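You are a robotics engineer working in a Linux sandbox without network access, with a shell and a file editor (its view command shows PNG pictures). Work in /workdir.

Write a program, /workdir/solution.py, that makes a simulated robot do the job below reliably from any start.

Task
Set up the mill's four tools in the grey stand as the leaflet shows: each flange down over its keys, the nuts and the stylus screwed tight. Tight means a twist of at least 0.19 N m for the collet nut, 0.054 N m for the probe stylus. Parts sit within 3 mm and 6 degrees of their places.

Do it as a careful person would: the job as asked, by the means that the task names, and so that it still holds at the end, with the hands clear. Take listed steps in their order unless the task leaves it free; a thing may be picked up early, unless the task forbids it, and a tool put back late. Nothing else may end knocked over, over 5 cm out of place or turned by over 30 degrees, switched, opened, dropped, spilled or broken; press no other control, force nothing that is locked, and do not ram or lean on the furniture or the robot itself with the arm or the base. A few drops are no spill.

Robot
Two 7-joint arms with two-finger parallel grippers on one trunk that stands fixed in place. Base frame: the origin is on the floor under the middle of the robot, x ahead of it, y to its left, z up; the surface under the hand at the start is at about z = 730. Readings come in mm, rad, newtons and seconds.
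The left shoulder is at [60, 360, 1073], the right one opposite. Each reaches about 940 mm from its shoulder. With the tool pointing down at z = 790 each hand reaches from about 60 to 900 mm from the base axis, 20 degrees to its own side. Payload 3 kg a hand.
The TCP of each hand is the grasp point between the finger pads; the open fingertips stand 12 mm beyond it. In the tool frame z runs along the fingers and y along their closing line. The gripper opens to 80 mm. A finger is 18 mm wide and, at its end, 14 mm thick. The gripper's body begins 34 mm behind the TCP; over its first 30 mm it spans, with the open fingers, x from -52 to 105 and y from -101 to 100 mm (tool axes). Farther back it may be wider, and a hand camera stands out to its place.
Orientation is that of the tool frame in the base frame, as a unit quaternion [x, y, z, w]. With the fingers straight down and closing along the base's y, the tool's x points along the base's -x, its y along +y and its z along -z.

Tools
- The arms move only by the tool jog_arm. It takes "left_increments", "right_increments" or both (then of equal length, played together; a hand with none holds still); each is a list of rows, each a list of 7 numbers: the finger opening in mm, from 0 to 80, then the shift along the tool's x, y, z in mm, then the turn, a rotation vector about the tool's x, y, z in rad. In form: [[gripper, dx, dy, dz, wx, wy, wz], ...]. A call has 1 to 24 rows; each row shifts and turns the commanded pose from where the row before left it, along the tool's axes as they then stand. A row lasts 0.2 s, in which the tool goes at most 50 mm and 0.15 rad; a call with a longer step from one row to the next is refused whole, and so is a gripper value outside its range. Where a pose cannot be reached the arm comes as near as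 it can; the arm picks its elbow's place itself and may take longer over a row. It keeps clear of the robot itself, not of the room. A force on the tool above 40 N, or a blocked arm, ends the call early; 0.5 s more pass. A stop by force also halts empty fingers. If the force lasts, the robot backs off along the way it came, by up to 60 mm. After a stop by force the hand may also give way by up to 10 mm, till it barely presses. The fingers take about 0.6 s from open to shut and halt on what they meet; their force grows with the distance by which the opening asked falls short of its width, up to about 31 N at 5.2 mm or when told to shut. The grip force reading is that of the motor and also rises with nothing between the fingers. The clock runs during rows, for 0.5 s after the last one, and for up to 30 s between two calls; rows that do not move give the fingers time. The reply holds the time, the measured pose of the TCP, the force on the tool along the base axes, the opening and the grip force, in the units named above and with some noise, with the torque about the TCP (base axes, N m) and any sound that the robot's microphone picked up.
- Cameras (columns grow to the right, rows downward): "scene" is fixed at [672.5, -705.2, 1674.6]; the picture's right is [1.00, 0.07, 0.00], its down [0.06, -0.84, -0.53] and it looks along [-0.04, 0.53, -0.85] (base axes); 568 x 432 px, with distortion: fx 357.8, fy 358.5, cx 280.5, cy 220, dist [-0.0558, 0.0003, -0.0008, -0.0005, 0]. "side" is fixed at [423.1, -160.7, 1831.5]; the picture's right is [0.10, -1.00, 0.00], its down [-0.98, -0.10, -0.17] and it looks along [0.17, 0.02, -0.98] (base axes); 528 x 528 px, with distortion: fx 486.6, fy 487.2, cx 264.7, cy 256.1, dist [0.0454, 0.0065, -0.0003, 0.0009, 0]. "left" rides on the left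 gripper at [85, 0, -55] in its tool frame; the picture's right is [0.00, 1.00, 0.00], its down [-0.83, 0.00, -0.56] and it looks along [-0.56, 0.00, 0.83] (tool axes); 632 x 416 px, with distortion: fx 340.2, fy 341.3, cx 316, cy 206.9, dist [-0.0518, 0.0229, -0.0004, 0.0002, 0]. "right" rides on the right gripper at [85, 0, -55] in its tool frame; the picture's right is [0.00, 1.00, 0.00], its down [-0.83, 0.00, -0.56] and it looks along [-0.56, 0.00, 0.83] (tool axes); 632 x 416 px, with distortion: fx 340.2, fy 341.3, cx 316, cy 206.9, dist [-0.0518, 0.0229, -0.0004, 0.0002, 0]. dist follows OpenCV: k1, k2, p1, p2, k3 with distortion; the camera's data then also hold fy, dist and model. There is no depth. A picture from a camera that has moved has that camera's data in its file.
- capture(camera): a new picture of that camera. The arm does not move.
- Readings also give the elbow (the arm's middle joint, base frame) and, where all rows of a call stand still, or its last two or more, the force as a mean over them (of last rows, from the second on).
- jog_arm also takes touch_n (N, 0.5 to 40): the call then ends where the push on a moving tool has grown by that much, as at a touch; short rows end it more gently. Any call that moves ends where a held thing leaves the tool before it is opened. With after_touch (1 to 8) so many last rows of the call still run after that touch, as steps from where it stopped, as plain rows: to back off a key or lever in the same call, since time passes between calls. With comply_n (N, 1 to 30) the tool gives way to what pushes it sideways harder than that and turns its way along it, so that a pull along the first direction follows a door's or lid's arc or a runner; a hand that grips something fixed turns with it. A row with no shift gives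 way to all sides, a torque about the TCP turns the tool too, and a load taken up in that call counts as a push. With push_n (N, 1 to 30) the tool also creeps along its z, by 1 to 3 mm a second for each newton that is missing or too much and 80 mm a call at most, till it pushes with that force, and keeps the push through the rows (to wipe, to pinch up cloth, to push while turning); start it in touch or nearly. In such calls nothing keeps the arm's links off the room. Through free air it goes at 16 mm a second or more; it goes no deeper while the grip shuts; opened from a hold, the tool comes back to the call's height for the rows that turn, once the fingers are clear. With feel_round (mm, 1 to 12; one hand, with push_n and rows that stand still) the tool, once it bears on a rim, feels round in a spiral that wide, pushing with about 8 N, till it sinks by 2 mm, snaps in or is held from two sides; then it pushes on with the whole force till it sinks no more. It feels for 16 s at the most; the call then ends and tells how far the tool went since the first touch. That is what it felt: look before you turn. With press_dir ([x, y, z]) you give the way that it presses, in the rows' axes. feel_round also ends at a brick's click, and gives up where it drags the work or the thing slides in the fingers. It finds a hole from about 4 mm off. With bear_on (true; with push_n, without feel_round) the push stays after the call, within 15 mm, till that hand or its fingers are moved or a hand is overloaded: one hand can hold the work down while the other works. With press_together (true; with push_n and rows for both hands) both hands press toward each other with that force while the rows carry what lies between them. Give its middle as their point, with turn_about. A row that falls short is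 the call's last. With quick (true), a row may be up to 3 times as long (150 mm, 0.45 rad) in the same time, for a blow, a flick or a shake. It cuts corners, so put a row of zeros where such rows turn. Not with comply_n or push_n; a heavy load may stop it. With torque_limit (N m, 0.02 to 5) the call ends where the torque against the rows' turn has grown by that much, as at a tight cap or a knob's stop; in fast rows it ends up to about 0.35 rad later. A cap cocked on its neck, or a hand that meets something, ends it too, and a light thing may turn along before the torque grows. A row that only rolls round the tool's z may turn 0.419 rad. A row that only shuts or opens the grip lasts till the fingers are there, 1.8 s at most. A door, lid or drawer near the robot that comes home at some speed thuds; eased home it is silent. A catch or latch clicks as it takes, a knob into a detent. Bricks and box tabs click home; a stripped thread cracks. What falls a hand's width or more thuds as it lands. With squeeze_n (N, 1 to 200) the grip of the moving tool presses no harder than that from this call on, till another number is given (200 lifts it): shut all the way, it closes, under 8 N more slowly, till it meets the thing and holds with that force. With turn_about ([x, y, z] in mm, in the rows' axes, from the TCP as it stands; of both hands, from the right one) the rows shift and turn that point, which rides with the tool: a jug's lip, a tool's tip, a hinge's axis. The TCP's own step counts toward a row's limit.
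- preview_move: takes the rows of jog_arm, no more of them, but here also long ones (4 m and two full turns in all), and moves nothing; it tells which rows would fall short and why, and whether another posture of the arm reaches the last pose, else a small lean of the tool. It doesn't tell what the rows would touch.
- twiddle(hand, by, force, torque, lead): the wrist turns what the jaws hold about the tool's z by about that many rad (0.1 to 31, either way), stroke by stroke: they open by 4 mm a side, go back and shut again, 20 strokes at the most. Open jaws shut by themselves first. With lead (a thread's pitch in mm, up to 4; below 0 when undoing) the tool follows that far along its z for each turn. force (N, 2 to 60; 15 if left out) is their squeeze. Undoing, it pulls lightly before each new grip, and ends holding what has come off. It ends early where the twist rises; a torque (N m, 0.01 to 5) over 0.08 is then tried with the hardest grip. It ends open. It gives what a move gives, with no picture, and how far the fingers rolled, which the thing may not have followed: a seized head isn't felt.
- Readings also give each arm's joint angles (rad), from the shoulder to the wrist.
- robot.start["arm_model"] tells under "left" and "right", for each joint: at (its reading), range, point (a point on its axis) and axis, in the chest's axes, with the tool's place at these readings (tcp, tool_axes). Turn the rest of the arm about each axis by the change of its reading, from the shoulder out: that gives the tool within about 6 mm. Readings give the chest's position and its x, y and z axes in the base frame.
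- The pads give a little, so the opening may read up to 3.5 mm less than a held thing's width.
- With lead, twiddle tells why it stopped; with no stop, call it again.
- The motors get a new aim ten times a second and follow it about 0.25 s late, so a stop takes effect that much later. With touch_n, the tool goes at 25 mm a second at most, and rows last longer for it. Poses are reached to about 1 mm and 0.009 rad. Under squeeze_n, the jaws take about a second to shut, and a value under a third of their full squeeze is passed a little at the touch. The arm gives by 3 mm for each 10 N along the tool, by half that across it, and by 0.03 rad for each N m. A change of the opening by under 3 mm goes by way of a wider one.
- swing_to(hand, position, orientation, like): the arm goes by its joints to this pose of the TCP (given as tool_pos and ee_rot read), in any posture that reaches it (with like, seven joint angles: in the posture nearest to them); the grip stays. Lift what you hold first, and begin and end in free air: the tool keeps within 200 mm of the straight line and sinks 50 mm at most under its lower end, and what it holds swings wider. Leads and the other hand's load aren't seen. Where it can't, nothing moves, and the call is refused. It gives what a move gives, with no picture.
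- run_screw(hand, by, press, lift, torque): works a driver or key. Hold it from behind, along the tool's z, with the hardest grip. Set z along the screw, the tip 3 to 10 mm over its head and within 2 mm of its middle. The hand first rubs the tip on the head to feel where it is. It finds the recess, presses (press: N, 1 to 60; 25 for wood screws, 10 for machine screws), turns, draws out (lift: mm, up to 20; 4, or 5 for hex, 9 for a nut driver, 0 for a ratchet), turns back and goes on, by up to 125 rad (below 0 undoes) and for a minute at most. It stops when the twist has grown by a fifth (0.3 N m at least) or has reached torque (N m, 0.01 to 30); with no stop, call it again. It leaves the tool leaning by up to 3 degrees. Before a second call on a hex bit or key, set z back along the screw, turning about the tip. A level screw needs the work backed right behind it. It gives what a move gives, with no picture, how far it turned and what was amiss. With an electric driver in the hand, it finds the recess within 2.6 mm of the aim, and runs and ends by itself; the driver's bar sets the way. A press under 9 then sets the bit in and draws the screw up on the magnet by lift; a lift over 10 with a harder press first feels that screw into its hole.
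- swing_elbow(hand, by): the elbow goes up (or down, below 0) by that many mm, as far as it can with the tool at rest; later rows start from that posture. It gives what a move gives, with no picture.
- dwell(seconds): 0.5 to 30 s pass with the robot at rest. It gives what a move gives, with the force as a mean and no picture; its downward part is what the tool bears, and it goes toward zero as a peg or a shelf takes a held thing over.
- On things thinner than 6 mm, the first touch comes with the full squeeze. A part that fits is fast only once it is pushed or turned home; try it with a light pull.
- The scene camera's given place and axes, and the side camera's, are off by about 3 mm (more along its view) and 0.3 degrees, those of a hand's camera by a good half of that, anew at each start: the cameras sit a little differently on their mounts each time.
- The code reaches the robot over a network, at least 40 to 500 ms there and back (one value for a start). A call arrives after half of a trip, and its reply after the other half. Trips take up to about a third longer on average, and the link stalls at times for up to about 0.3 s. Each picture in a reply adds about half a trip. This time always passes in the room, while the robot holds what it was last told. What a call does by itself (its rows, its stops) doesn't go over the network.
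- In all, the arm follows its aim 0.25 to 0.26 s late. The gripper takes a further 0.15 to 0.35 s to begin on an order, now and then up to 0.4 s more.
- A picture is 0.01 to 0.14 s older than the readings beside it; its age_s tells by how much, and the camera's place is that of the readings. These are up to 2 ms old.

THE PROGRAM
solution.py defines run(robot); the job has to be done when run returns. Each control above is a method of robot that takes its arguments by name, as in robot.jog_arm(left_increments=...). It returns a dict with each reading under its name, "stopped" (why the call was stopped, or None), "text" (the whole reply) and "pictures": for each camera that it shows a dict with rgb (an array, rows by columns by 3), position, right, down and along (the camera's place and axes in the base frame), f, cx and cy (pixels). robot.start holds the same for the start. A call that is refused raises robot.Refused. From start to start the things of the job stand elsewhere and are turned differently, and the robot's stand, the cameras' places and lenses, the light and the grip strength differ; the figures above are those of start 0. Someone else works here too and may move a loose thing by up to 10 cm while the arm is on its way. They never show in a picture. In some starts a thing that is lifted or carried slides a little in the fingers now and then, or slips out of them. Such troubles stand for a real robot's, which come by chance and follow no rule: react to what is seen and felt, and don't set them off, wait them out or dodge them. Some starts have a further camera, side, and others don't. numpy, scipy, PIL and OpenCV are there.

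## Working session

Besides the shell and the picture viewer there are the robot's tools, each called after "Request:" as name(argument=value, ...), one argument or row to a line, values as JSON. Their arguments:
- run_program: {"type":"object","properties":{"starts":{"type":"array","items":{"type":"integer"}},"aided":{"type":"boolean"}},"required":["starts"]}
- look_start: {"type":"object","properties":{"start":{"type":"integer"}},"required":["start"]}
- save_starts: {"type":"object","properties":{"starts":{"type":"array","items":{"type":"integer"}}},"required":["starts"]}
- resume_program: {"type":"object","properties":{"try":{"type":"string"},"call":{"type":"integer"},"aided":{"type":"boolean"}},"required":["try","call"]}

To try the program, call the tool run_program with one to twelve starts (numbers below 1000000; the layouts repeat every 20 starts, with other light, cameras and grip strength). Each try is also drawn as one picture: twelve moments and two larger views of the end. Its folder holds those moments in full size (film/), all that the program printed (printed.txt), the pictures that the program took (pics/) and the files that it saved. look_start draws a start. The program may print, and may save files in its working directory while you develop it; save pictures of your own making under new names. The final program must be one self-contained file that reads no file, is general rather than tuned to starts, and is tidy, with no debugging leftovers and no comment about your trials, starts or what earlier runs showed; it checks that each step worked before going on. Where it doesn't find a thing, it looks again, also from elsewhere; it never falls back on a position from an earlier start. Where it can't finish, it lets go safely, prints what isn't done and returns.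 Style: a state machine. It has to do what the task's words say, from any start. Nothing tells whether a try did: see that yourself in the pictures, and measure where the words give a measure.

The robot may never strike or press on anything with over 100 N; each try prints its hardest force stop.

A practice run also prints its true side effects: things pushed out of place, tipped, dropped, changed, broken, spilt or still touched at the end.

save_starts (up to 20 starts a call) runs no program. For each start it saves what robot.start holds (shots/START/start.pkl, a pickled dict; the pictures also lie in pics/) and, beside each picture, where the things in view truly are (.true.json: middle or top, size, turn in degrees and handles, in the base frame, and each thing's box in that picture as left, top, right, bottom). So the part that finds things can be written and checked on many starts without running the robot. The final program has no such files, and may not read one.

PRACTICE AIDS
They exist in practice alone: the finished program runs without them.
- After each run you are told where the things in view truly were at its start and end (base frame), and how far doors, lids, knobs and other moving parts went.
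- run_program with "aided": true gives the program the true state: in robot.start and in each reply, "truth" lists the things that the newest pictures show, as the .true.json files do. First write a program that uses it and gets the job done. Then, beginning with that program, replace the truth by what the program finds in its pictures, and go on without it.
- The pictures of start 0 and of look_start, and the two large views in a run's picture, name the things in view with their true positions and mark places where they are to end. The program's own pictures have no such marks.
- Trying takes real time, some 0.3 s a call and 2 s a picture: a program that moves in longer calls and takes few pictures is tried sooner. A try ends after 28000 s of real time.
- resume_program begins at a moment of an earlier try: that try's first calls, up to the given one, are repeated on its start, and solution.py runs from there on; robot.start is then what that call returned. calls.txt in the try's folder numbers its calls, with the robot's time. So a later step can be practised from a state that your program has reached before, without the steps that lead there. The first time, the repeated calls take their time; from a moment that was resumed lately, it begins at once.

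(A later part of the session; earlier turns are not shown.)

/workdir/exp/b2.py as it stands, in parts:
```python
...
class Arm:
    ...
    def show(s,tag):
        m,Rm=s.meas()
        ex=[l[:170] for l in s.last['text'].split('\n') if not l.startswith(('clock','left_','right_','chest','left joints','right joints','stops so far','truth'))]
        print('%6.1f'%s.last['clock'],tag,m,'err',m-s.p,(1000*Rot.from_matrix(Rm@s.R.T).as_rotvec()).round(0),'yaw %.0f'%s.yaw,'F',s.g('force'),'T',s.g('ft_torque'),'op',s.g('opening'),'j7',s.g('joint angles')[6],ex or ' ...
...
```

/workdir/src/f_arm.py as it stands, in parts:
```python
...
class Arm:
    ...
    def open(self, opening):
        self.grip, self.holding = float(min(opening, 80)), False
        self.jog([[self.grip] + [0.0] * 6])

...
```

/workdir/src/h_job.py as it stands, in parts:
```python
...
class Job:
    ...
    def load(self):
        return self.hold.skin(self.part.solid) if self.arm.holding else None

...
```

Request:
run_program(
  starts=[1,2,3,5,8,9,10,11,12,13],
  aided=true,
)

```text
start 1: the program ran to its end; ended at 900 s after 459 calls; force stops 0; side effects: none; picture: runs/016_start1/film.png
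truly, at the start (base frame, mm): collet chuck middle [559.0, 173.0, 808.0], turned -65.0 degrees; large collet middle [547.0, -512.0, 763.0], turned -90.0 degrees; end mill middle [667.0, -446.0, 771.0], turned -90.0 degrees; collet chuck middle [559.0, 91.0, 808.0], turned -125.0 degrees; medium collet middle [547.0, -570.0, 763.0], turned -90.0 degrees; chamfer mill middle [667.0, -490.0, 769.0], turned -90.0 degrees; collet chuck middle [641.0, 91.0, 808.0], turned -30.0 degrees; small collet middle [547.0, -454.0, 763.0], turned -90.0 degrees; twist drill middle [667.0, -534.0, 774.0], turned -90.0 degrees; touch probe middle [641.0, 173.0, 818.0], turned -75.0 degrees; collet nut middle [596.0, -454.0, 766.0], turned -90.0 degrees; collet nut middle [607.0, -512.0, 766.0], turned -90.0 degrees; collet nut middle [622.0, -581.0, 766.0], turned -86.0 degrees; probe stylus middle [667.0, -578.0, 771.0], turned -90.0 degrees; toe strap middle [581.0, 433.0, 737.0], turned 3.0 degrees; setting block middle [730.0, 418.0, 748.0], turned 0.0 degrees
truly, at the end (base frame, mm): collet chuck middle [579.0, -322.0, 757.0], turned -71.0 degrees; large collet middle [670.0, -68.0, 878.0], turned -107.0 degrees; end mill middle [670.0, -68.0, 897.0], turned -122.0 degrees; collet chuck middle [670.0, -149.0, 808.0], turned -90.0 degrees; medium collet middle [670.0, -149.0, 878.0], turned -103.0 degrees; chamfer mill middle [670.0, -149.0, 895.0], turned -119.0 degrees; collet chuck middle [670.0, -68.0, 808.0], turned -91.0 degrees; small collet middle [547.0, -454.0, 763.0], turned -90.0 degrees; twist drill middle [667.0, -534.0, 774.0], turned -90.0 degrees; touch probe middle [670.0, -313.0, 818.0], turned -91.0 degrees; collet nut middle [670.0, -68.0, 884.0],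 turned 172.0 degrees; collet nut middle [670.0, -149.0, 885.0], turned 83.0 degrees; collet nut middle [622.0, -581.0, 766.0], turned -86.0 degrees; probe stylus middle [670.0, -313.0, 919.0], turned -32.0 degrees; toe strap middle [581.0, 505.0, 737.0], turned -2.0 degrees; toe strap middle [581.0, 433.0, 737.0], turned 3.0 degrees
Trouble in carry (chuck): it slipped out of the fingers
Trouble in locate (chuck): the arm was stopped (blocked)
Trouble in locate (chuck): the arm was stopped (blocked)
Trouble in locate (chuck): the arm was stopped (blocked)
Trouble in locate (chuck): the arm was stopped (blocked)
Trouble in locate (chuck): the arm was stopped (blocked)
Trouble in locate (chuck): the arm was stopped (blocked)
Trouble in locate (chuck): the arm was stopped (blocked)
Trouble in locate (chuck): the arm was stopped (blocked)
Trouble in locate (chuck): the arm was stopped (blocked)
Trouble in locate (chuck): the arm was stopped (blocked)
Trouble in locate (chuck): the arm was stopped (blocked)
Trouble in locate (chuck): the arm was stopped (blocked)
Not done: the chuck of pocket 3
Not done: the blue collet of pocket 3
Not done: the drill of pocket 3
Not done: the nut of pocket 3
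clock 900.3 calls 459 pictures 70

start 2: the program ran to its end; ended at 1140 s after 580 calls; force stops 0; side effects: none; picture: runs/016_start2/film.png
truly, at the start (base frame, mm): collet chuck middle [559.0, 173.0, 808.0], turned -65.0 degrees; large collet middle [547.0, -512.0, 763.0], turned -90.0 degrees; end mill middle [667.0, -446.0, 771.0], turned -90.0 degrees; collet chuck middle [559.0, 91.0, 808.0], turned -125.0 degrees; medium collet middle [547.0, -570.0, 763.0], turned -90.0 degrees; chamfer mill middle [667.0, -490.0, 769.0], turned -90.0 degrees; collet chuck middle [641.0, 91.0, 808.0], turned -30.0 degrees; small collet middle [547.0, -454.0, 763.0], turned -90.0 degrees; twist drill middle [667.0, -534.0, 774.0], turned -90.0 degrees; touch probe middle [641.0, 173.0, 818.0], turned -75.0 degrees; collet nut middle [617.0, -449.0, 766.0], turned -92.0 degrees; collet nut middle [619.0, -512.0, 766.0], turned -84.0 degrees; collet nut middle [616.0, -582.0, 766.0], turned -94.0 degrees; probe stylus middle [667.0, -578.0, 771.0], turned -90.0 degrees; toe strap middle [581.0, 433.0, 737.0], turned 3.0 degrees; setting block middle [730.0, 418.0, 748.0], turned 0.0 degrees
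truly, at the end (base frame, mm): collet chuck middle [670.0, -231.0, 808.0], turned -91.0 degrees; large collet middle [670.0, -67.0, 878.0], turned -110.0 degrees; end mill middle [670.0, -68.0, 897.0], turned -121.0 degrees; collet chuck middle [670.0, -149.0, 808.0], turned -91.0 degrees; medium collet middle [670.0, -149.0, 878.0], turned -106.0 degrees; chamfer mill middle [670.0, -149.0, 895.0], turned -118.0 degrees; collet chuck middle [670.0, -67.0, 808.0], turned -91.0 degrees; small collet middle [670.0, -232.0, 878.0], turned -113.0 degrees; twist drill middle [670.0, -232.0, 900.0], turned -115.0 degrees; touch probe middle [670.0, -313.0, 818.0], turned -89.0 degrees; collet nut middle [670.0, -67.0, 885.0], turned 88.0 degrees; collet nut middle [670.0, -149.0, 885.0], turned 51.0 degrees; collet nut middle [670.0, -231.0, 884.0], turned 150.0 degrees; probe stylus middle [670.0, -313.0, 919.0], turned 67.0 degrees; leaflet middle [944.0, -162.0, 863.0], turned -93.0 degrees; toe strap middle [581.0, 505.0, 737.0], turned -2.0 degrees
clock 1140.4 calls 580 pictures 88

start 3: the program ran to its end; ended at 1200 s after 612 calls; force stops 0; side effects: none; picture: runs/016_start3/film.png
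truly, at the start (base frame, mm): collet chuck middle [559.0, 173.0, 808.0], turned -65.0 degrees; large collet middle [547.0, -512.0, 763.0], turned -90.0 degrees; end mill middle [667.0, -446.0, 771.0], turned -90.0 degrees; collet chuck middle [559.0, 91.0, 808.0], turned -125.0 degrees; medium collet middle [547.0, -570.0, 763.0], turned -90.0 degrees; chamfer mill middle [667.0, -490.0, 769.0], turned -90.0 degrees; collet chuck middle [641.0, 91.0, 808.0], turned -30.0 degrees; small collet middle [547.0, -454.0, 763.0], turned -90.0 degrees; twist drill middle [667.0, -534.0, 774.0], turned -90.0 degrees; touch probe middle [641.0, 173.0, 818.0], turned -75.0 degrees; collet nut middle [605.0, -443.0, 766.0], turned -92.0 degrees; collet nut middle [616.0, -509.0, 766.0], turned -88.0 degrees; collet nut middle [610.0, -569.0, 766.0], turned -92.0 degrees; probe stylus middle [667.0, -578.0, 771.0], turned -90.0 degrees; setting block middle [730.0, 418.0, 748.0], turned 0.0 degrees; toe strap middle [581.0, 433.0, 737.0], turned 3.0 degrees
truly, at the end (base frame, mm): collet chuck middle [670.0, -230.0, 808.0], turned -91.0 degrees; large collet middle [670.0, -67.0, 878.0], turned -108.0 degrees; end mill middle [670.0, -67.0, 897.0], turned -122.0 degrees; collet chuck middle [670.0, -149.0, 808.0], turned -90.0 degrees; medium collet middle [670.0, -149.0, 878.0], turned -107.0 degrees; chamfer mill middle [670.0, -149.0, 895.0], turned -114.0 degrees; collet chuck middle [670.0, -67.0, 808.0], turned -91.0 degrees; small collet middle [670.0, -231.0, 878.0], turned -113.0 degrees; twist drill middle [670.0, -231.0, 900.0], turned -114.0 degrees; touch probe middle [670.0, -313.0, 818.0], turned -90.0 degrees; collet nut middle [670.0, -67.0, 885.0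], turned 52.0 degrees; collet nut middle [670.0, -149.0, 885.0], turned 45.0 degrees; collet nut middle [670.0, -230.0, 884.0], turned -101.0 degrees; probe stylus middle [670.0, -313.0, 919.0], turned 38.0 degrees; toe strap middle [581.0, 505.0, 737.0], turned -2.0 degrees; toe strap middle [581.0, 433.0, 737.0], turned 3.0 degrees
Trouble in carry (red collet): it slipped out of the fingers
Trouble in carry (nut): it slipped out of the fingers
clock 1200.4 calls 612 pictures 88

start 5: the program ran to its end; ended at 1024 s after 547 calls; force stops 1, the hardest at 40 N; side effects: tl bit0 on the floor; picture: runs/016_start5/film.png
truly, at the start (base frame, mm): collet chuck middle [559.0, 173.0, 808.0], turned -65.0 degrees; large collet middle [547.0, -512.0, 763.0], turned -90.0 degrees; end mill middle [667.0, -446.0, 771.0], turned -90.0 degrees; collet chuck middle [559.0, 91.0, 808.0], turned -125.0 degrees; medium collet middle [547.0, -570.0, 763.0], turned -90.0 degrees; chamfer mill middle [667.0, -490.0, 769.0], turned -90.0 degrees; collet chuck middle [641.0, 91.0, 808.0], turned -30.0 degrees; small collet middle [547.0, -454.0, 763.0], turned -90.0 degrees; twist drill middle [667.0, -534.0, 774.0], turned -90.0 degrees; touch probe middle [641.0, 173.0, 818.0], turned -75.0 degrees; collet nut middle [611.0, -448.0, 766.0], turned -90.0 degrees; collet nut middle [613.0, -515.0, 766.0], turned -87.0 degrees; collet nut middle [607.0, -576.0, 766.0], turned -90.0 degrees; probe stylus middle [667.0, -578.0, 771.0], turned -90.0 degrees; toe strap middle [581.0, 433.0, 737.0], turned 3.0 degrees; leaflet middle [960.0, -155.0, 863.0], turned -79.0 degrees
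truly, at the end (base frame, mm): collet chuck middle [670.0, -231.0, 808.0], turned -91.0 degrees; large collet middle [670.0, -67.0, 878.0], turned -109.0 degrees; end mill middle [160.0, -170.0, 8.0], turned 5.0 degrees; collet chuck middle [670.0, -149.0, 808.0], turned -90.0 degrees; medium collet middle [553.0, -314.0, 741.0], turned -96.0 degrees; chamfer mill middle [667.0, -490.0, 769.0], turned -90.0 degrees; collet chuck middle [670.0, -67.0, 808.0], turned -90.0 degrees; small collet middle [670.0, -232.0, 878.0], turned -114.0 degrees; twist drill middle [670.0, -232.0, 900.0], turned -113.0 degrees; touch probe middle [670.0, -313.0, 818.0], turned -91.0 degrees; collet nut middle [670.0, -231.0, 884.0], turned 180.0 degrees; collet nut middle [613.0, -515.0, 766.0], turned -87.0 degrees; collet nut middle [607.0, -576.0, 766.0], turned -90.0 degrees; probe stylus middle [670.0, -313.0, 919.0], turned 82.0 degrees; toe strap middle [581.0, 505.0, 737.0], turned -2.0 degrees; toe strap middle [581.0, 433.0, 737.0], turned 3.0 degrees
Trouble in carry (green collet): it slipped out of the fingers
Trouble in grasp (green collet): the arm was stopped (blocked)
Trouble in carry (end mill): it slipped out of the fingers
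Trouble in grasp (end mill): there is no room to grip it
Trouble in grasp (end mill): the fingers did not close on it
Trouble in grasp (end mill): there is no room to grip it
Trouble in grasp (end mill): the fingers did not close on it
Trouble in grasp (end mill): the fingers did not close on it
Trouble in grasp (end mill): there is no room to grip it
Not done: the green collet of pocket 2
Not done: the chamfer mill of pocket 2
Not done: the nut of pocket 2
Not done: the end mill of pocket 1
Not done: the nut of pocket 1
clock 1024.4 calls 547 pictures 104

start 8: the program ran to its end; ended at 1218 s after 567 calls; force stops 0; side effects: none; picture: runs/016_start8/film.png
truly, at the start (base frame, mm): collet chuck middle [559.0, 173.0, 808.0], turned -65.0 degrees; large collet middle [547.0, -512.0, 763.0], turned -90.0 degrees; end mill middle [667.0, -446.0, 771.0], turned -90.0 degrees; collet chuck middle [559.0, 91.0, 808.0], turned -125.0 degrees; medium collet middle [547.0, -570.0, 763.0], turned -90.0 degrees; chamfer mill middle [667.0, -490.0, 769.0], turned -90.0 degrees; collet chuck middle [641.0, 91.0, 808.0], turned -30.0 degrees; small collet middle [547.0, -454.0, 763.0], turned -90.0 degrees; twist drill middle [667.0, -534.0, 774.0], turned -90.0 degrees; touch probe middle [641.0, 173.0, 818.0], turned -75.0 degrees; collet nut middle [610.0, -445.0, 766.0], turned -90.0 degrees; collet nut middle [602.0, -513.0, 766.0], turned -89.0 degrees; collet nut middle [614.0, -575.0, 766.0], turned -80.0 degrees; probe stylus middle [667.0, -578.0, 771.0], turned -90.0 degrees; toe strap middle [581.0, 433.0, 737.0], turned 3.0 degrees; setting block middle [730.0, 418.0, 748.0], turned 0.0 degrees
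truly, at the end (base frame, mm): collet chuck middle [670.0, -231.0, 808.0], turned -91.0 degrees; large collet middle [670.0, -66.0, 878.0], turned -113.0 degrees; end mill middle [670.0, -66.0, 897.0], turned -128.0 degrees; collet chuck middle [670.0, -149.0, 808.0], turned -91.0 degrees; medium collet middle [670.0, -149.0, 878.0], turned -109.0 degrees; chamfer mill middle [670.0, -149.0, 895.0], turned -116.0 degrees; collet chuck middle [670.0, -66.0, 808.0], turned -91.0 degrees; small collet middle [670.0, -231.0, 878.0], turned -116.0 degrees; twist drill middle [670.0, -231.0, 900.0], turned -115.0 degrees; touch probe middle [670.0, -314.0, 818.0], turned -91.0 degrees; collet nut middle [670.0, -66.0, 885.0], turned 106.0 degrees; collet nut middle [670.0, -149.0, 884.0], turned 20.0 degrees; collet nut middle [670.0, -231.0, 884.0], turned 176.0 degrees; probe stylus middle [670.0, -314.0, 919.0], turned 31.0 degrees; toe strap middle [581.0, 505.0, 737.0], turned -2.0 degrees; toe strap middle [581.0, 433.0, 737.0], turned 3.0 degrees
clock 1217.4 calls 567 pictures 80

start 9: the program ran to its end; ended at 1319 s after 631 calls; force stops 0; side effects: none; picture: runs/016_start9/film.png
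truly, at the start (base frame, mm): collet chuck middle [559.0, 173.0, 808.0], turned -65.0 degrees; large collet middle [547.0, -512.0, 763.0], turned -90.0 degrees; end mill middle [667.0, -446.0, 771.0], turned -90.0 degrees; collet chuck middle [559.0, 91.0, 808.0], turned -125.0 degrees; medium collet middle [547.0, -570.0, 763.0], turned -90.0 degrees; chamfer mill middle [667.0, -490.0, 769.0], turned -90.0 degrees; collet chuck middle [641.0, 91.0, 808.0], turned -30.0 degrees; small collet middle [547.0, -454.0, 763.0], turned -90.0 degrees; twist drill middle [667.0, -534.0, 774.0], turned -90.0 degrees; touch probe middle [641.0, 173.0, 818.0], turned -75.0 degrees; collet nut middle [613.0, -444.0, 766.0], turned -88.0 degrees; collet nut middle [619.0, -511.0, 766.0], turned -93.0 degrees; collet nut middle [607.0, -579.0, 766.0], turned -92.0 degrees; probe stylus middle [667.0, -578.0, 771.0], turned -90.0 degrees; toe strap middle [581.0, 433.0, 737.0], turned 3.0 degrees; setting block middle [730.0, 418.0, 748.0], turned 0.0 degrees
truly, at the end (base frame, mm): collet chuck middle [670.0, -230.0, 808.0], turned -91.0 degrees; large collet middle [670.0, -67.0, 878.0], turned -116.0 degrees; end mill middle [670.0, -67.0, 897.0], turned -123.0 degrees; collet chuck middle [670.0, -149.0, 808.0], turned -90.0 degrees; medium collet middle [670.0, -149.0, 878.0], turned -104.0 degrees; chamfer mill middle [670.0, -149.0, 895.0], turned -117.0 degrees; collet chuck middle [670.0, -67.0, 808.0], turned -91.0 degrees; small collet middle [670.0, -230.0, 878.0], turned -118.0 degrees; twist drill middle [670.0, -230.0, 900.0], turned -112.0 degrees; touch probe middle [670.0, -313.0, 818.0], turned -91.0 degrees; collet nut middle [670.0, -67.0, 884.0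], turned 82.0 degrees; collet nut middle [670.0, -149.0, 885.0], turned 54.0 degrees; collet nut middle [670.0, -230.0, 885.0], turned -114.0 degrees; probe stylus middle [670.0, -313.0, 919.0], turned 82.0 degrees; toe strap middle [581.0, 505.0, 737.0], turned -2.0 degrees; toe strap middle [581.0, 433.0, 737.0], turned 3.0 degrees
clock 1318.4 calls 631 pictures 84

start 10: the program ran to its end; ended at 1345 s after 621 calls; force stops 0; side effects: none; picture: runs/016_start10/film.png
truly, at the start (base frame, mm): collet chuck middle [559.0, 173.0, 808.0], turned -65.0 degrees; large collet middle [547.0, -512.0, 763.0], turned -90.0 degrees; end mill middle [667.0, -446.0, 771.0], turned -90.0 degrees; collet chuck middle [559.0, 91.0, 808.0], turned -125.0 degrees; medium collet middle [547.0, -570.0, 763.0], turned -90.0 degrees; chamfer mill middle [667.0, -490.0, 769.0], turned -90.0 degrees; collet chuck middle [641.0, 91.0, 808.0], turned -30.0 degrees; small collet middle [547.0, -454.0, 763.0], turned -90.0 degrees; twist drill middle [667.0, -534.0, 774.0], turned -90.0 degrees; touch probe middle [641.0, 173.0, 818.0], turned -75.0 degrees; collet nut middle [601.0, -452.0, 766.0], turned -89.0 degrees; collet nut middle [612.0, -516.0, 766.0], turned -85.0 degrees; collet nut middle [603.0, -586.0, 766.0], turned -89.0 degrees; probe stylus middle [667.0, -578.0, 771.0], turned -90.0 degrees; toe strap middle [581.0, 433.0, 737.0], turned 3.0 degrees; setting block middle [730.0, 418.0, 748.0], turned 0.0 degrees
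truly, at the end (base frame, mm): collet chuck middle [670.0, -230.0, 808.0], turned -91.0 degrees; large collet middle [670.0, -67.0, 878.0], turned -109.0 degrees; end mill middle [670.0, -67.0, 897.0], turned -132.0 degrees; collet chuck middle [670.0, -149.0, 808.0], turned -91.0 degrees; medium collet middle [670.0, -149.0, 878.0], turned -104.0 degrees; chamfer mill middle [670.0, -149.0, 895.0], turned -120.0 degrees; collet chuck middle [670.0, -67.0, 808.0], turned -91.0 degrees; small collet middle [670.0, -230.0, 878.0], turned 129.0 degrees; twist drill middle [670.0, -230.0, 900.0], turned -112.0 degrees; touch probe middle [670.0, -313.0, 818.0], turned -91.0 degrees; collet nut middle [670.0, -67.0, 884.0], turned 60.0 degrees; collet nut middle [670.0, -149.0, 885.0], turned 62.0 degrees; collet nut middle [670.0, -230.0, 884.0], turned -126.0 degrees; probe stylus middle [670.0, -313.0, 919.0], turned 82.0 degrees; leaflet middle [964.0, -183.0, 863.0], turned -94.0 degrees; toe strap middle [581.0, 505.0, 737.0], turned -2.0 degrees
Trouble in carry (blue collet): it slipped out of the fingers
clock 1344.8 calls 621 pictures 89

start 11: the program ran to its end; ended at 1230 s after 603 calls; force stops 0; side effects: none; picture: runs/016_start11/film.png
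truly, at the start (base frame, mm): collet chuck middle [559.0, 173.0, 808.0], turned -65.0 degrees; large collet middle [547.0, -512.0, 763.0], turned -90.0 degrees; end mill middle [667.0, -446.0, 771.0], turned -90.0 degrees; collet chuck middle [559.0, 91.0, 808.0], turned -125.0 degrees; medium collet middle [547.0, -570.0, 763.0], turned -90.0 degrees; chamfer mill middle [667.0, -490.0, 769.0], turned -90.0 degrees; collet chuck middle [641.0, 91.0, 808.0], turned -30.0 degrees; small collet middle [547.0, -454.0, 763.0], turned -90.0 degrees; twist drill middle [667.0, -534.0, 774.0], turned -90.0 degrees; touch probe middle [641.0, 173.0, 818.0], turned -75.0 degrees; collet nut middle [606.0, -453.0, 766.0], turned -87.0 degrees; collet nut middle [607.0, -512.0, 766.0], turned -90.0 degrees; collet nut middle [596.0, -579.0, 766.0], turned -93.0 degrees; probe stylus middle [667.0, -578.0, 771.0], turned -90.0 degrees; toe strap middle [581.0, 433.0, 737.0], turned 3.0 degrees; setting block middle [730.0, 418.0, 748.0], turned 0.0 degrees
truly, at the end (base frame, mm): collet chuck middle [670.0, -231.0, 808.0], turned -91.0 degrees; large collet middle [670.0, -66.0, 878.0], turned -109.0 degrees; end mill middle [670.0, -67.0, 897.0], turned -122.0 degrees; collet chuck middle [670.0, -148.0, 808.0], turned -90.0 degrees; medium collet middle [670.0, -149.0, 878.0], turned -105.0 degrees; chamfer mill middle [670.0, -149.0, 895.0], turned -117.0 degrees; collet chuck middle [670.0, -66.0, 808.0], turned -91.0 degrees; small collet middle [670.0, -232.0, 878.0], turned -118.0 degrees; twist drill middle [670.0, -232.0, 900.0], turned -114.0 degrees; touch probe middle [670.0, -313.0, 818.0], turned -91.0 degrees; collet nut middle [670.0, -66.0, 884.0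], turned 122.0 degrees; collet nut middle [670.0, -148.0, 885.0], turned 59.0 degrees; collet nut middle [670.0, -231.0, 884.0], turned -121.0 degrees; probe stylus middle [670.0, -313.0, 919.0], turned 64.0 degrees; toe strap middle [581.0, 505.0, 737.0], turned -2.0 degrees; toe strap middle [581.0, 433.0, 737.0], turned 3.0 degrees
Trouble in grasp (nut): the fingers did not close on it
clock 1229.7 calls 603 pictures 89

start 12: the program ran to its end; ended at 956 s after 524 calls; force stops 0; side effects: none; picture: runs/016_start12/film.png
truly, at the start (base frame, mm): collet chuck middle [559.0, 173.0, 808.0], turned -65.0 degrees; large collet middle [547.0, -512.0, 763.0], turned -90.0 degrees; end mill middle [667.0, -446.0, 771.0], turned -90.0 degrees; collet chuck middle [559.0, 91.0, 808.0], turned -125.0 degrees; medium collet middle [547.0, -570.0, 763.0], turned -90.0 degrees; chamfer mill middle [667.0, -490.0, 769.0], turned -90.0 degrees; collet chuck middle [641.0, 91.0, 808.0], turned -30.0 degrees; small collet middle [547.0, -454.0, 763.0], turned -90.0 degrees; twist drill middle [667.0, -534.0, 774.0], turned -90.0 degrees; touch probe middle [641.0, 173.0, 818.0], turned -75.0 degrees; collet nut middle [610.0, -449.0, 766.0], turned -87.0 degrees; collet nut middle [602.0, -511.0, 766.0], turned -92.0 degrees; collet nut middle [602.0, -573.0, 766.0], turned -87.0 degrees; probe stylus middle [667.0, -578.0, 771.0], turned -90.0 degrees; setting block middle [730.0, 418.0, 748.0], turned 0.0 degrees; toe strap middle [581.0, 433.0, 737.0], turned 3.0 degrees
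truly, at the end (base frame, mm): collet chuck middle [670.0, -231.0, 808.0], turned -90.0 degrees; large collet middle [670.0, -67.0, 878.0], turned -107.0 degrees; end mill middle [670.0, -67.0, 897.0], turned -121.0 degrees; collet chuck middle [670.0, -148.0, 808.0], turned -90.0 degrees; medium collet middle [670.0, -148.0, 878.0], turned -109.0 degrees; chamfer mill middle [670.0, -148.0, 895.0], turned -118.0 degrees; collet chuck middle [670.0, -67.0, 808.0], turned -91.0 degrees; small collet middle [670.0, -231.0, 878.0], turned -114.0 degrees; twist drill middle [667.0, -534.0, 774.0], turned -79.0 degrees; touch probe middle [670.0, -313.0, 818.0], turned -90.0 degrees; collet nut middle [670.0, -67.0, 884.0], turned 96.0 degrees; collet nut middle [670.0, -148.0, 885.0], turned 78.0 degrees; collet nut middle [602.0, -573.0, 766.0], turned -87.0 degrees; probe stylus middle [667.0, -578.0, 771.0], turned -90.0 degrees; toe strap middle [581.0, 505.0, 737.0], turned -2.0 degrees; toe strap middle [581.0, 433.0, 737.0], turned 3.0 degrees
Trouble in grasp (drill): there is no room to grip it
Trouble in grasp (drill): there is no room to grip it
Trouble in grasp (drill): there is no room to grip it
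Trouble in grasp (drill): there is no room to grip it
Trouble in grasp (drill): there is no room to grip it
Trouble in grasp (drill): there is no room to grip it
Trouble in grasp (drill): there is no room to grip it
Trouble in grasp (drill): there is no room to grip it
Trouble in screw (nut): the fingers met something
Trouble in grasp (stylus): the fingers met something
Trouble in grasp (stylus): the fingers met something
Trouble in grasp (stylus): the fingers met something
Trouble in grasp (stylus): the fingers met something
Trouble in grasp (stylus): the fingers met something
Trouble in grasp (stylus): the fingers met something
Trouble in grasp (stylus): the fingers met something
Trouble in grasp (stylus): the fingers met something
Not done: the drill of pocket 3
Not done: the nut of pocket 3
Not done: the stylus of pocket 4
clock 956.1 calls 524 pictures 103

start 13: the program ran to its end; ended at 304 s after 144 calls; force stops 0; side effects: none; picture: runs/016_start13/film.png
truly, at the start (base frame, mm): collet chuck middle [559.0, 173.0, 808.0], turned -65.0 degrees; large collet middle [547.0, -512.0, 763.0], turned -90.0 degrees; end mill middle [667.0, -446.0, 771.0], turned -90.0 degrees; collet chuck middle [559.0, 91.0, 808.0], turned -125.0 degrees; medium collet middle [547.0, -570.0, 763.0], turned -90.0 degrees; chamfer mill middle [667.0, -490.0, 769.0], turned -90.0 degrees; collet chuck middle [641.0, 91.0, 808.0], turned -30.0 degrees; small collet middle [547.0, -454.0, 763.0], turned -90.0 degrees; twist drill middle [667.0, -534.0, 774.0], turned -90.0 degrees; touch probe middle [641.0, 173.0, 818.0], turned -75.0 degrees; collet nut middle [607.0, -448.0, 766.0], turned -90.0 degrees; collet nut middle [600.0, -506.0,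 766.0], turned -87.0 degrees; collet nut middle [605.0, -570.0, 766.0], turned -87.0 degrees; probe stylus middle [667.0, -578.0, 771.0], turned -90.0 degrees; toe strap middle [581.0, 433.0, 737.0], turned 3.0 degrees; setting block middle [730.0, 418.0, 748.0], turned 0.0 degrees
truly, at the end (base frame, mm): collet chuck middle [576.0, -229.0, 757.0], turned -81.0 degrees; large collet middle [547.0, -512.0, 763.0], turned -90.0 degrees; end mill middle [667.0, -446.0, 771.0], turned -90.0 degrees; collet chuck middle [670.0, -149.0, 808.0], turned -91.0 degrees; medium collet middle [547.0, -570.0, 763.0], turned -90.0 degrees; chamfer mill middle [667.0, -490.0, 769.0], turned -90.0 degrees; collet chuck middle [670.0, -66.0, 808.0], turned -89.0 degrees; small collet middle [547.0, -454.0, 763.0], turned -90.0 degrees; twist drill middle [667.0, -534.0, 774.0], turned -90.0 degrees; touch probe middle [641.0, 173.0, 818.0], turned -75.0 degrees; collet nut middle [607.0, -448.0, 766.0], turned -90.0 degrees; collet nut middle [600.0, -506.0, 766.0], turned -87.0 degrees; collet nut middle [605.0, -570.0, 766.0], turned -87.0 degrees; probe stylus middle [667.0, -578.0, 771.0], turned -90.0 degrees; leaflet middle [931.0, -189.0, 863.0], turned -84.0 degrees; toe strap middle [581.0, 505.0, 737.0], turned -2.0 degrees
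Trouble in carry (chuck): it slipped out of the fingers
Trouble in locate (chuck): the arm was stopped (blocked)
Trouble in locate (chuck): the arm was stopped (blocked)
Trouble in locate (chuck): the arm was stopped (blocked)
Trouble in locate (chuck): the arm was stopped (blocked)
Trouble in locate (chuck): the arm was stopped (blocked)
Trouble in locate (chuck): the arm was stopped (blocked)
Trouble in locate (chuck): the arm was stopped (blocked)
Trouble in locate (chuck): the arm was stopped (blocked)
Trouble in locate (chuck): the arm was stopped (blocked)
Trouble in locate (chuck): the arm was stopped (blocked)
Trouble in locate (chuck): the arm was stopped (blocked)
Trouble in locate (chuck): the arm was stopped (blocked)
Trouble in give_up (chuck): the arm was stopped (blocked)
Not done: the chuck of pocket 3
Not done: the blue collet of pocket 3
Not done: the drill of pocket 3
Not done: the nut of pocket 3
Not done: the probe of pocket 4
Not done: the red collet of pocket 1
Not done: the green collet of pocket 2
Not done: the end mill of pocket 1
Not done: the chamfer mill of pocket 2
Not done: the nut of pocket 1
Not done: the nut of pocket 2
Not done: the stylus of pocket 4
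clock 304.0 calls 144 pictures 34
```

```bash
cd /workdir; cat > show.sh <<'E'
#!/bin/bash
# show.sh run pattern n [width] : n lines from the first match on
grep -m1 -B${5:-2} -A$3 -- "$2" runs/$1/log.txt | sed 's/np.float64//g; s/array//g; s/\(\.[0-9]\)[0-9]\{3,\}/\1/g; s/(right hand): //; s/the force on the tool changed by as much as was asked.*/TOUCH/' | cut -c1-${4:-210}
E
chmod +x show.sh; ./show.sh 016_start1 TROUBLE 50 230 6
```

```text
    145.3 #74 3  [559.  172.8 876.8] yaw 11 p -0 F [-0.5, 0.3, -0.2] Tz -0.07 op 30.6 j7 0.705 
 145.3 #74 STATE lift ('chuck', 2) att 1
    150.1 #75 20 {'touch_n': 22} [558.8 171.8 973.1] yaw 11 p -0 F [0.0, -0.1, -9.5] Tz 0.04 op 30.6 j7 0.691 
 150.1 #75 STATE carry ('chuck', 2) att 1
    155.8 #76 22  [ 668.2 -230.5  984.5] yaw -15 p -0 F [-0.6, -0.2, 0.0] Tz -0.01 op 0.2 j7 0.456 ['heard: thud', 'stopped in row 22 the held thing left the tool; the commanded pose is now the measured one']
    156.8 #77 1  [ 668.1 -230.5  984.4] yaw -15 p -0 F [0.8, 0.2, 0.5] Tz 0.01 op 0.2 j7 0.456 
  TROUBLE Dropped('it slipped out of the fingers')
 156.8 #77 STATE recover ('chuck', 2) att 1
    158.1 #78 1  [ 668.1 -230.5  984.4] yaw -15 p -0 F [0.1, -1.0, 0.5] Tz -0.01 op 10.0 j7 0.456 
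    159.2 #79 1  [ 668.9 -230.9  994.5] yaw -15 p -0 F [-0.3, 0.8, 0.1] Tz -0.05 op 10.0 j7 0.456 
 159.2 #79 STATE verify ('chuck', 2) att 2
    161.0 #80 2  [ 668.6 -231.1  926.4] yaw -19 p -0 F [-0.8, -0.5, -1.0] Tz -0.04 op 79.5 j7 0.524 
    161.0 #81 picture 22
    164.2 #82 10  [ 668.2 -233.1  926.4] yaw 54 p -0 F [-0.1, 0.7, 0.3] Tz 0.0 op 79.5 j7 -0.691 
    164.2 #83 picture 23
  SEEN False centre [ 670.1 -231.3  808.1] foot z 734.9 tilt 0.0 bearing 0 slot 115.5 TRUE [670.0, -150.0, 808.0] yaw -90.0 tilt 0 z [735.0, 882.0]
 164.2 #83 STATE search ('chuck', 2) att 2
    168.8 #84 8  [ 600.2 -479.9 1100. ] yaw 0 p -20 F [0.5, 1.5, -0.9] Tz 0.02 op 79.5 j7 -0.204 
    168.8 #85 picture 24
    171.4 #86 7  [ 599.1 -178.8 1101.2] yaw 0 p -20 F [-0.8, -0.7, 0.0] Tz -0.01 op 79.5 j7 0.291 
    171.4 #87 picture 25
    174.8 #88 7  [ 592.    88.5 1100. ] yaw 0 p -20 F [-0.5, 0.2, -0.3] Tz -0.02 op 79.5 j7 0.712 
    174.8 #89 picture 26
    180.0 #90 15  [ 591.9 -530.6  924.4] yaw 60 p -10 F [0.6, -0.5, 0.5] Tz -0.02 op 79.5 j7 -1.173 
    180.0 #91 picture 27
    184.1 #92 10  [ 582.1 -506.9  925.1] yaw -15 p -10 F [-0.2, 0.0, 0.2] Tz -0.02 op 79.5 j7 -0.044 
    184.1 #93 picture 28
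  cpu search 51.3
  LEADS [681.8 365.6 870.3] [(0.26, ([ 829. , -138.9,  834.3])), (0.25, ([843.6,  29.3, 816.7])), (0.25, ([673.3, -96.4, 818. ])), (0.24, ([845.5,  81.4, 823.3]))]
  cpu search 51.3
 184.1 #93 STATE locate ('chuck', 2) att 5
    218.8 #94 23  [672.4 145.4 928.6] yaw 52 p -3 F [-0.1, 0.4, -1.0] Tz 0.0 op 79.5 j7 -0.182 ['right hand out of reach, approached as far as the arm can: row 16 (row 16: the arm is stretched; short by 12.0']
  TROUBLE Trouble('the arm was stopped (blocked)')
 218.8 #94 STATE recover ('chuck', 2) att 5
    219.8 #95 1  [672.7 144.9 929.1] yaw 52 p -3 F [0.0, -0.1, 0.5] Tz 0.01 op 79.5 j7 -0.182 
    220.9 #96 1  [672.5 144.3 939.2] yaw 52 p -3 F [0.7, 0.7, -0.5] Tz -0.02 op 79.5 j7 -0.187 
 220.9 #96 STATE locate ('chuck', 2) att 6
    222.1 #97 8  [672.4 144.4 939.4] yaw 52 p -3 F [-0.2, -0.1, 0.1] Tz 0.0 op 79.5 j7 -0.187 ['right hand out of reach, approached as far as the arm can: row 1 (row 1: the arm is stretched; short by 42.0 m']
  TROUBLE Trouble('the arm was stopped (blocked)')
 222.1 #97 STATE recover ('chuck', 2) att 6
    223.1 #98 1  [672.4 144.3 939.3] yaw 52 p -3 F [-0.3, 0.4, 0.5] Tz 0.02 op 79.5 j7 -0.187 
    224.3 #99 1  [671.  144.5 948.9] yaw 52 p -3 F [-0.2, 0.9, 0.6] Tz 0.02 op 79.5 j7 -0.192 
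 224.3 #99 STATE locate ('chuck', 2) att 7
    225.4 #100 8  [671.1 144.4 948.9] yaw 52 p -3 F [-0.6, 0.3, 0.3] Tz -0.03 op 79.5 j7 -0.192 ['right hand out of reach, approached as far as the arm can: row 1 (row 1: the arm is stretched; short by 41.0 m']
  TROUBLE Trouble('the arm was stopped (blocked)')
 225.4 #100 STATE recover ('chuck', 2) att 7
    226.4 #101 1  [671.1 144.4 948.9] yaw 52 p -3 F [0.1, -0.4, 0.1] Tz 0.0 op 79.5 j7 -0.192 
    227.6 #102 1  [670.2 144.1 958.1] yaw 52 p -3 F [-0.5, -0.2, 0.7] Tz 0.01 op 79.5 j7 -0.188 
 227.6 #102 STATE locate ('chuck', 2) att 8
    228.7 #103 8  [670.3 144.  958. ] yaw 52 p -3 F [-0.7, -0.8, -0.9] Tz 0.0 op 79.5 j7 -0.188 ['right hand out of reach, approached as far as the arm can: row 1 (row 1: the arm is stretched; short by 41.0 m']
  TROUBLE Trouble('the arm was stopped (blocked)')
 228.7 #103 STATE recover ('chuck', 2) att 8
    229.6 #104 1  [670.3 144.  958.1] yaw 52 p -3 F [-0.1, 0.2, -0.4] Tz 0.01 op 79.5 j7 -0.188 
    230.6 #105 1  [669.  143.2 966.8] yaw 52 p -3 F [0.1, -0.4, -0.1] Tz -0.01 op 79.5 j7 -0.206 
 230.6 #105 STATE locate ('chuck', 2) att 9
    231.8 #106 8  [669.2 143.  967.7] yaw 52 p -3 F [0.2, -0.7, -0.2] Tz 0.02 op 79.5 j7 -0.206 ['right hand out of reach, approached as far as the arm can: row 1 (row 1: the arm is stretched; short by 42.0 m']
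  TROUBLE Trouble('the arm was stopped (blocked)')
```

```bash
cd /workdir && ./show.sh 016_start13 TROUBLE 44 230 4; python - <<'E'
import pickle
for r in ('016_start1','016_start13'):
    st,C=pickle.load(open(f'/workdir/runs/{r}/calls.pkl','rb'))
    n=0
    for i,(a,k,c) in enumerate(C):
        if a=='jog_arm' and isinstance(c,dict) and ('reach' in c['text'] or (c['stopped'] and 'as much' not in c['text'] and 'torque grew' not in c['text'])):
            print(r,i+1,c['right_joint angles'],c['right_elbow'],[l for l in c['text'].split('\n') if not l.startswith(('clock','left_','right_','chest','right joints','truth'))]);n+=1
            if n>2: break
E
```

```text
    170.7 #80 20 {'touch_n': 22} [557.7 175.4 971.7] yaw 9 p 0 F [0.2, 0.4, -9.4] Tz 0.01 op 30.5 j7 0.747 
 170.7 #80 STATE carry ('chuck', 2) att 1
    176.7 #81 22  [ 663.1 -231.6  982. ] yaw -16 p 0 F [1.1, 0.1, -0.8] Tz 0.01 op 0.1 j7 0.485 ['heard: thud', 'stopped in row 22 the held thing left the tool; the commanded pose is now the measured one']
    177.9 #82 1  [ 663.1 -231.6  982. ] yaw -16 p 0 F [0.7, -0.7, -0.4] Tz -0.01 op 0.1 j7 0.485 
  TROUBLE Dropped('it slipped out of the fingers')
 177.9 #82 STATE recover ('chuck', 2) att 1
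    179.9 #83 1  [ 663.1 -231.6  982. ] yaw -16 p 0 F [-0.2, 0.4, 0.5] Tz -0.04 op 9.9 j7 0.485 
    181.0 #84 1  [ 662.9 -231.9  992. ] yaw -16 p 0 F [0.0, 0.2, 0.1] Tz -0.03 op 9.9 j7 0.485 
 181.0 #84 STATE verify ('chuck', 2) att 2
    182.9 #85 2  [ 666.6 -227.6  925.9] yaw -19 p -0 F [0.0, -0.1, -0.1] Tz 0.0 op 80.0 j7 0.545 
    182.9 #86 picture 23
    186.8 #87 10  [ 669.  -231.7  925.4] yaw 54 p -0 F [-0.4, -0.2, -0.4] Tz -0.01 op 80.0 j7 -0.675 
    186.8 #88 picture 24
  SEEN False centre [ 669.8 -230.4  808. ] foot z 734.8 tilt 0.0 bearing 0 slot 115.0 TRUE [670.0, -149.0, 808.0] yaw -91.0 tilt 0 z [735.0, 882.0]
 186.8 #88 STATE search ('chuck', 2) att 2
    191.7 #89 8  [ 600.9 -479.9 1101.4] yaw -0 p -20 F [1.3, -0.1, -0.5] Tz 0.01 op 80.0 j7 -0.199 
    191.7 #90 picture 25
    194.8 #91 7  [ 601.  -180.4 1100.7] yaw 0 p -20 F [0.3, -0.4, 0.1] Tz -0.04 op 80.0 j7 0.298 
    194.8 #92 picture 26
    197.9 #93 7  [ 589.4   90.8 1099.3] yaw -0 p -20 F [-1.0, 1.2, 0.1] Tz 0.02 op 80.0 j7 0.724 
    197.9 #94 picture 27
    202.5 #95 15  [ 595.5 -531.6  924.6] yaw 60 p -10 F [0.0, 0.5, 1.0] Tz -0.01 op 80.0 j7 -1.175 
    202.5 #96 picture 28
    206.3 #97 10  [ 581.2 -505.7  925.1] yaw -15 p -10 F [0.7, -0.3, 0.1] Tz -0.01 op 80.0 j7 -0.04 
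    206.3 #98 picture 29
  cpu search 47.3
  LEADS [ 646.5 -225.7  738.6] [(0.31, ([ 786.4, -352.8,  839.2])), (0.27, ([813.9,  -1.4, 863.5])), (0.27, ([ 809.3, -326.7,  851.7])), (0.27, ([ 657.7, -148.9,  809.9]))]
  cpu search 47.3
 206.3 #98 STATE locate ('chuck', 2) att 5
    239.3 #99 7  [ 574.6 -227.7  828.9] yaw -17 p 0 F [0.5, 0.1, -0.1] Tz -0.02 op 80.0 j7 0.555 
    239.3 #100 picture 30
    243.1 #101 11  [ 564.9 -243.7  855.3] yaw 56 p -0 F [-0.3, -0.1, -0.7] Tz -0.02 op 80.0 j7 -0.674 
    243.1 #102 picture 31
  SEEN False centre [ 575.6 -229.   756.3] foot z 738.6 tilt 76.0 bearing -177 slot 115.0 TRUE [576.0, -229.0, 757.0] yaw -81.0 tilt 76 z [699.0, 815.0]
    248.4 #103 10  [ 839.3 -373.6  865.9] yaw -3 p 0 F [-0.5, -0.8, -0.1] Tz -0.02 op 80.0 j7 0.023 
    248.4 #104 picture 32
    252.4 #105 12  [ 822.8 -415.9  928.8] yaw 70 p -0 F [-0.1, 0.5, 1.0] Tz 0.0 op 80.0 j7 -1.237 
    252.4 #106 picture 33
  SEEN False centre [ 837.8 -375.   792.1] foot z 839.2 tilt 130.0 bearing -23 slot 115.0 TRUE [670.0, -149.0, 808.0] yaw -91.0 tilt 0 z [735.0, 882.0]
    257.2 #107 12  [ 822.8 -101.6  922.7] yaw 22 p -0 F [-0.6, 0.4, -0.2] Tz 0.02 op 80.0 j7 -0.04 ['right hand out of reach, approached as far as the arm can: row 8 (row 8: the arm is stretched; short by 10.0 m']
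  TROUBLE Trouble('the arm was stopped (blocked)')
 257.2 #107 STATE recover ('chuck', 2) att 5
    258.3 #108 1  [ 822.6 -101.8  922.4] yaw 22 p -0 F [0.4, -0.6, -0.9] Tz 0.0 op 80.0 j7 -0.04 
    259.9 #109 1  [ 821.3 -101.2  931. ] yaw 22 p 0 F [0.1, -0.2, -0.2] Tz 0.01 op 80.0 j7 -0.044 
 259.9 #109 STATE locate ('chuck', 2) att 6
    261.1 #110 4  [ 821.3 -101.2  931.2] yaw 22 p 0 F [-0.1, 0.5, 0.0] Tz 0.02 op 80.0 j7 -0.044 ['right hand out of reach, approached as far as the arm can: row 1 (row 1: the arm is stretched; short by 33.0 m']
  TROUBLE Trouble('the arm was stopped (blocked)')
 261.1 #110 STATE recover ('chuck', 2) att 6
    262.2 #111 1  [ 821.3 -101.2  931.3] yaw 22 p 0 F [0.2, 0.0, 0.1] Tz -0.01 op 80.0 j7 -0.044 
016_start1 76 [0.264, 0.309, -0.058, 1.885, 0.019, 0.951, 0.456] [228.6, -320.3, 1345.4] ['heard: thud', 'stopped in row 22 (right hand): the held thing left the tool; the commanded pose is now the measured one']
016_start1 94 [0.632, 1.211, 0.211, 0.499, -0.206, 1.491, -0.182] [310.5, -155.2, 1110.6] ['right hand out of reach, approached as far as the arm can: row 16 (row 16: the arm is stretched; short by 12.0 mm and 0.017 rad)']
016_start1 97 [0.639, 1.223, 0.201, 0.447, -0.199, 1.527, -0.187] [309.8, -151.7, 1105.0] ['right hand out of reach, approached as far as the arm can: row 1 (row 1: the arm is stretched; short by 42.0 mm and 0.07 rad)']
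016_start13 81 [0.229, 0.295, -0.021, 1.915, 0.007, 0.93, 0.485] [226.2, -321.9, 1350.8] ['heard: thud', 'stopped in row 22 (right hand): the held thing left the tool; the commanded pose is now the measured one']
016_start13 107 [0.314, 1.237, 0.049, 0.466, -0.052, 1.438, -0.04] [368.1, -252.8, 1095.3] ['right hand out of reach, approached as far as the arm can: row 8 (row 8: the arm is stretched; short by 10.0 mm and 0.017 rad)']
016_start13 110 [0.314, 1.203, 0.044, 0.508, -0.038, 1.433, -0.044] [370.0, -253.2, 1110.2] ['right hand out of reach, approached as far as the arm can: row 1 (row 1: the arm is stretched; short by 33.0 mm and 0.07 rad)']
```

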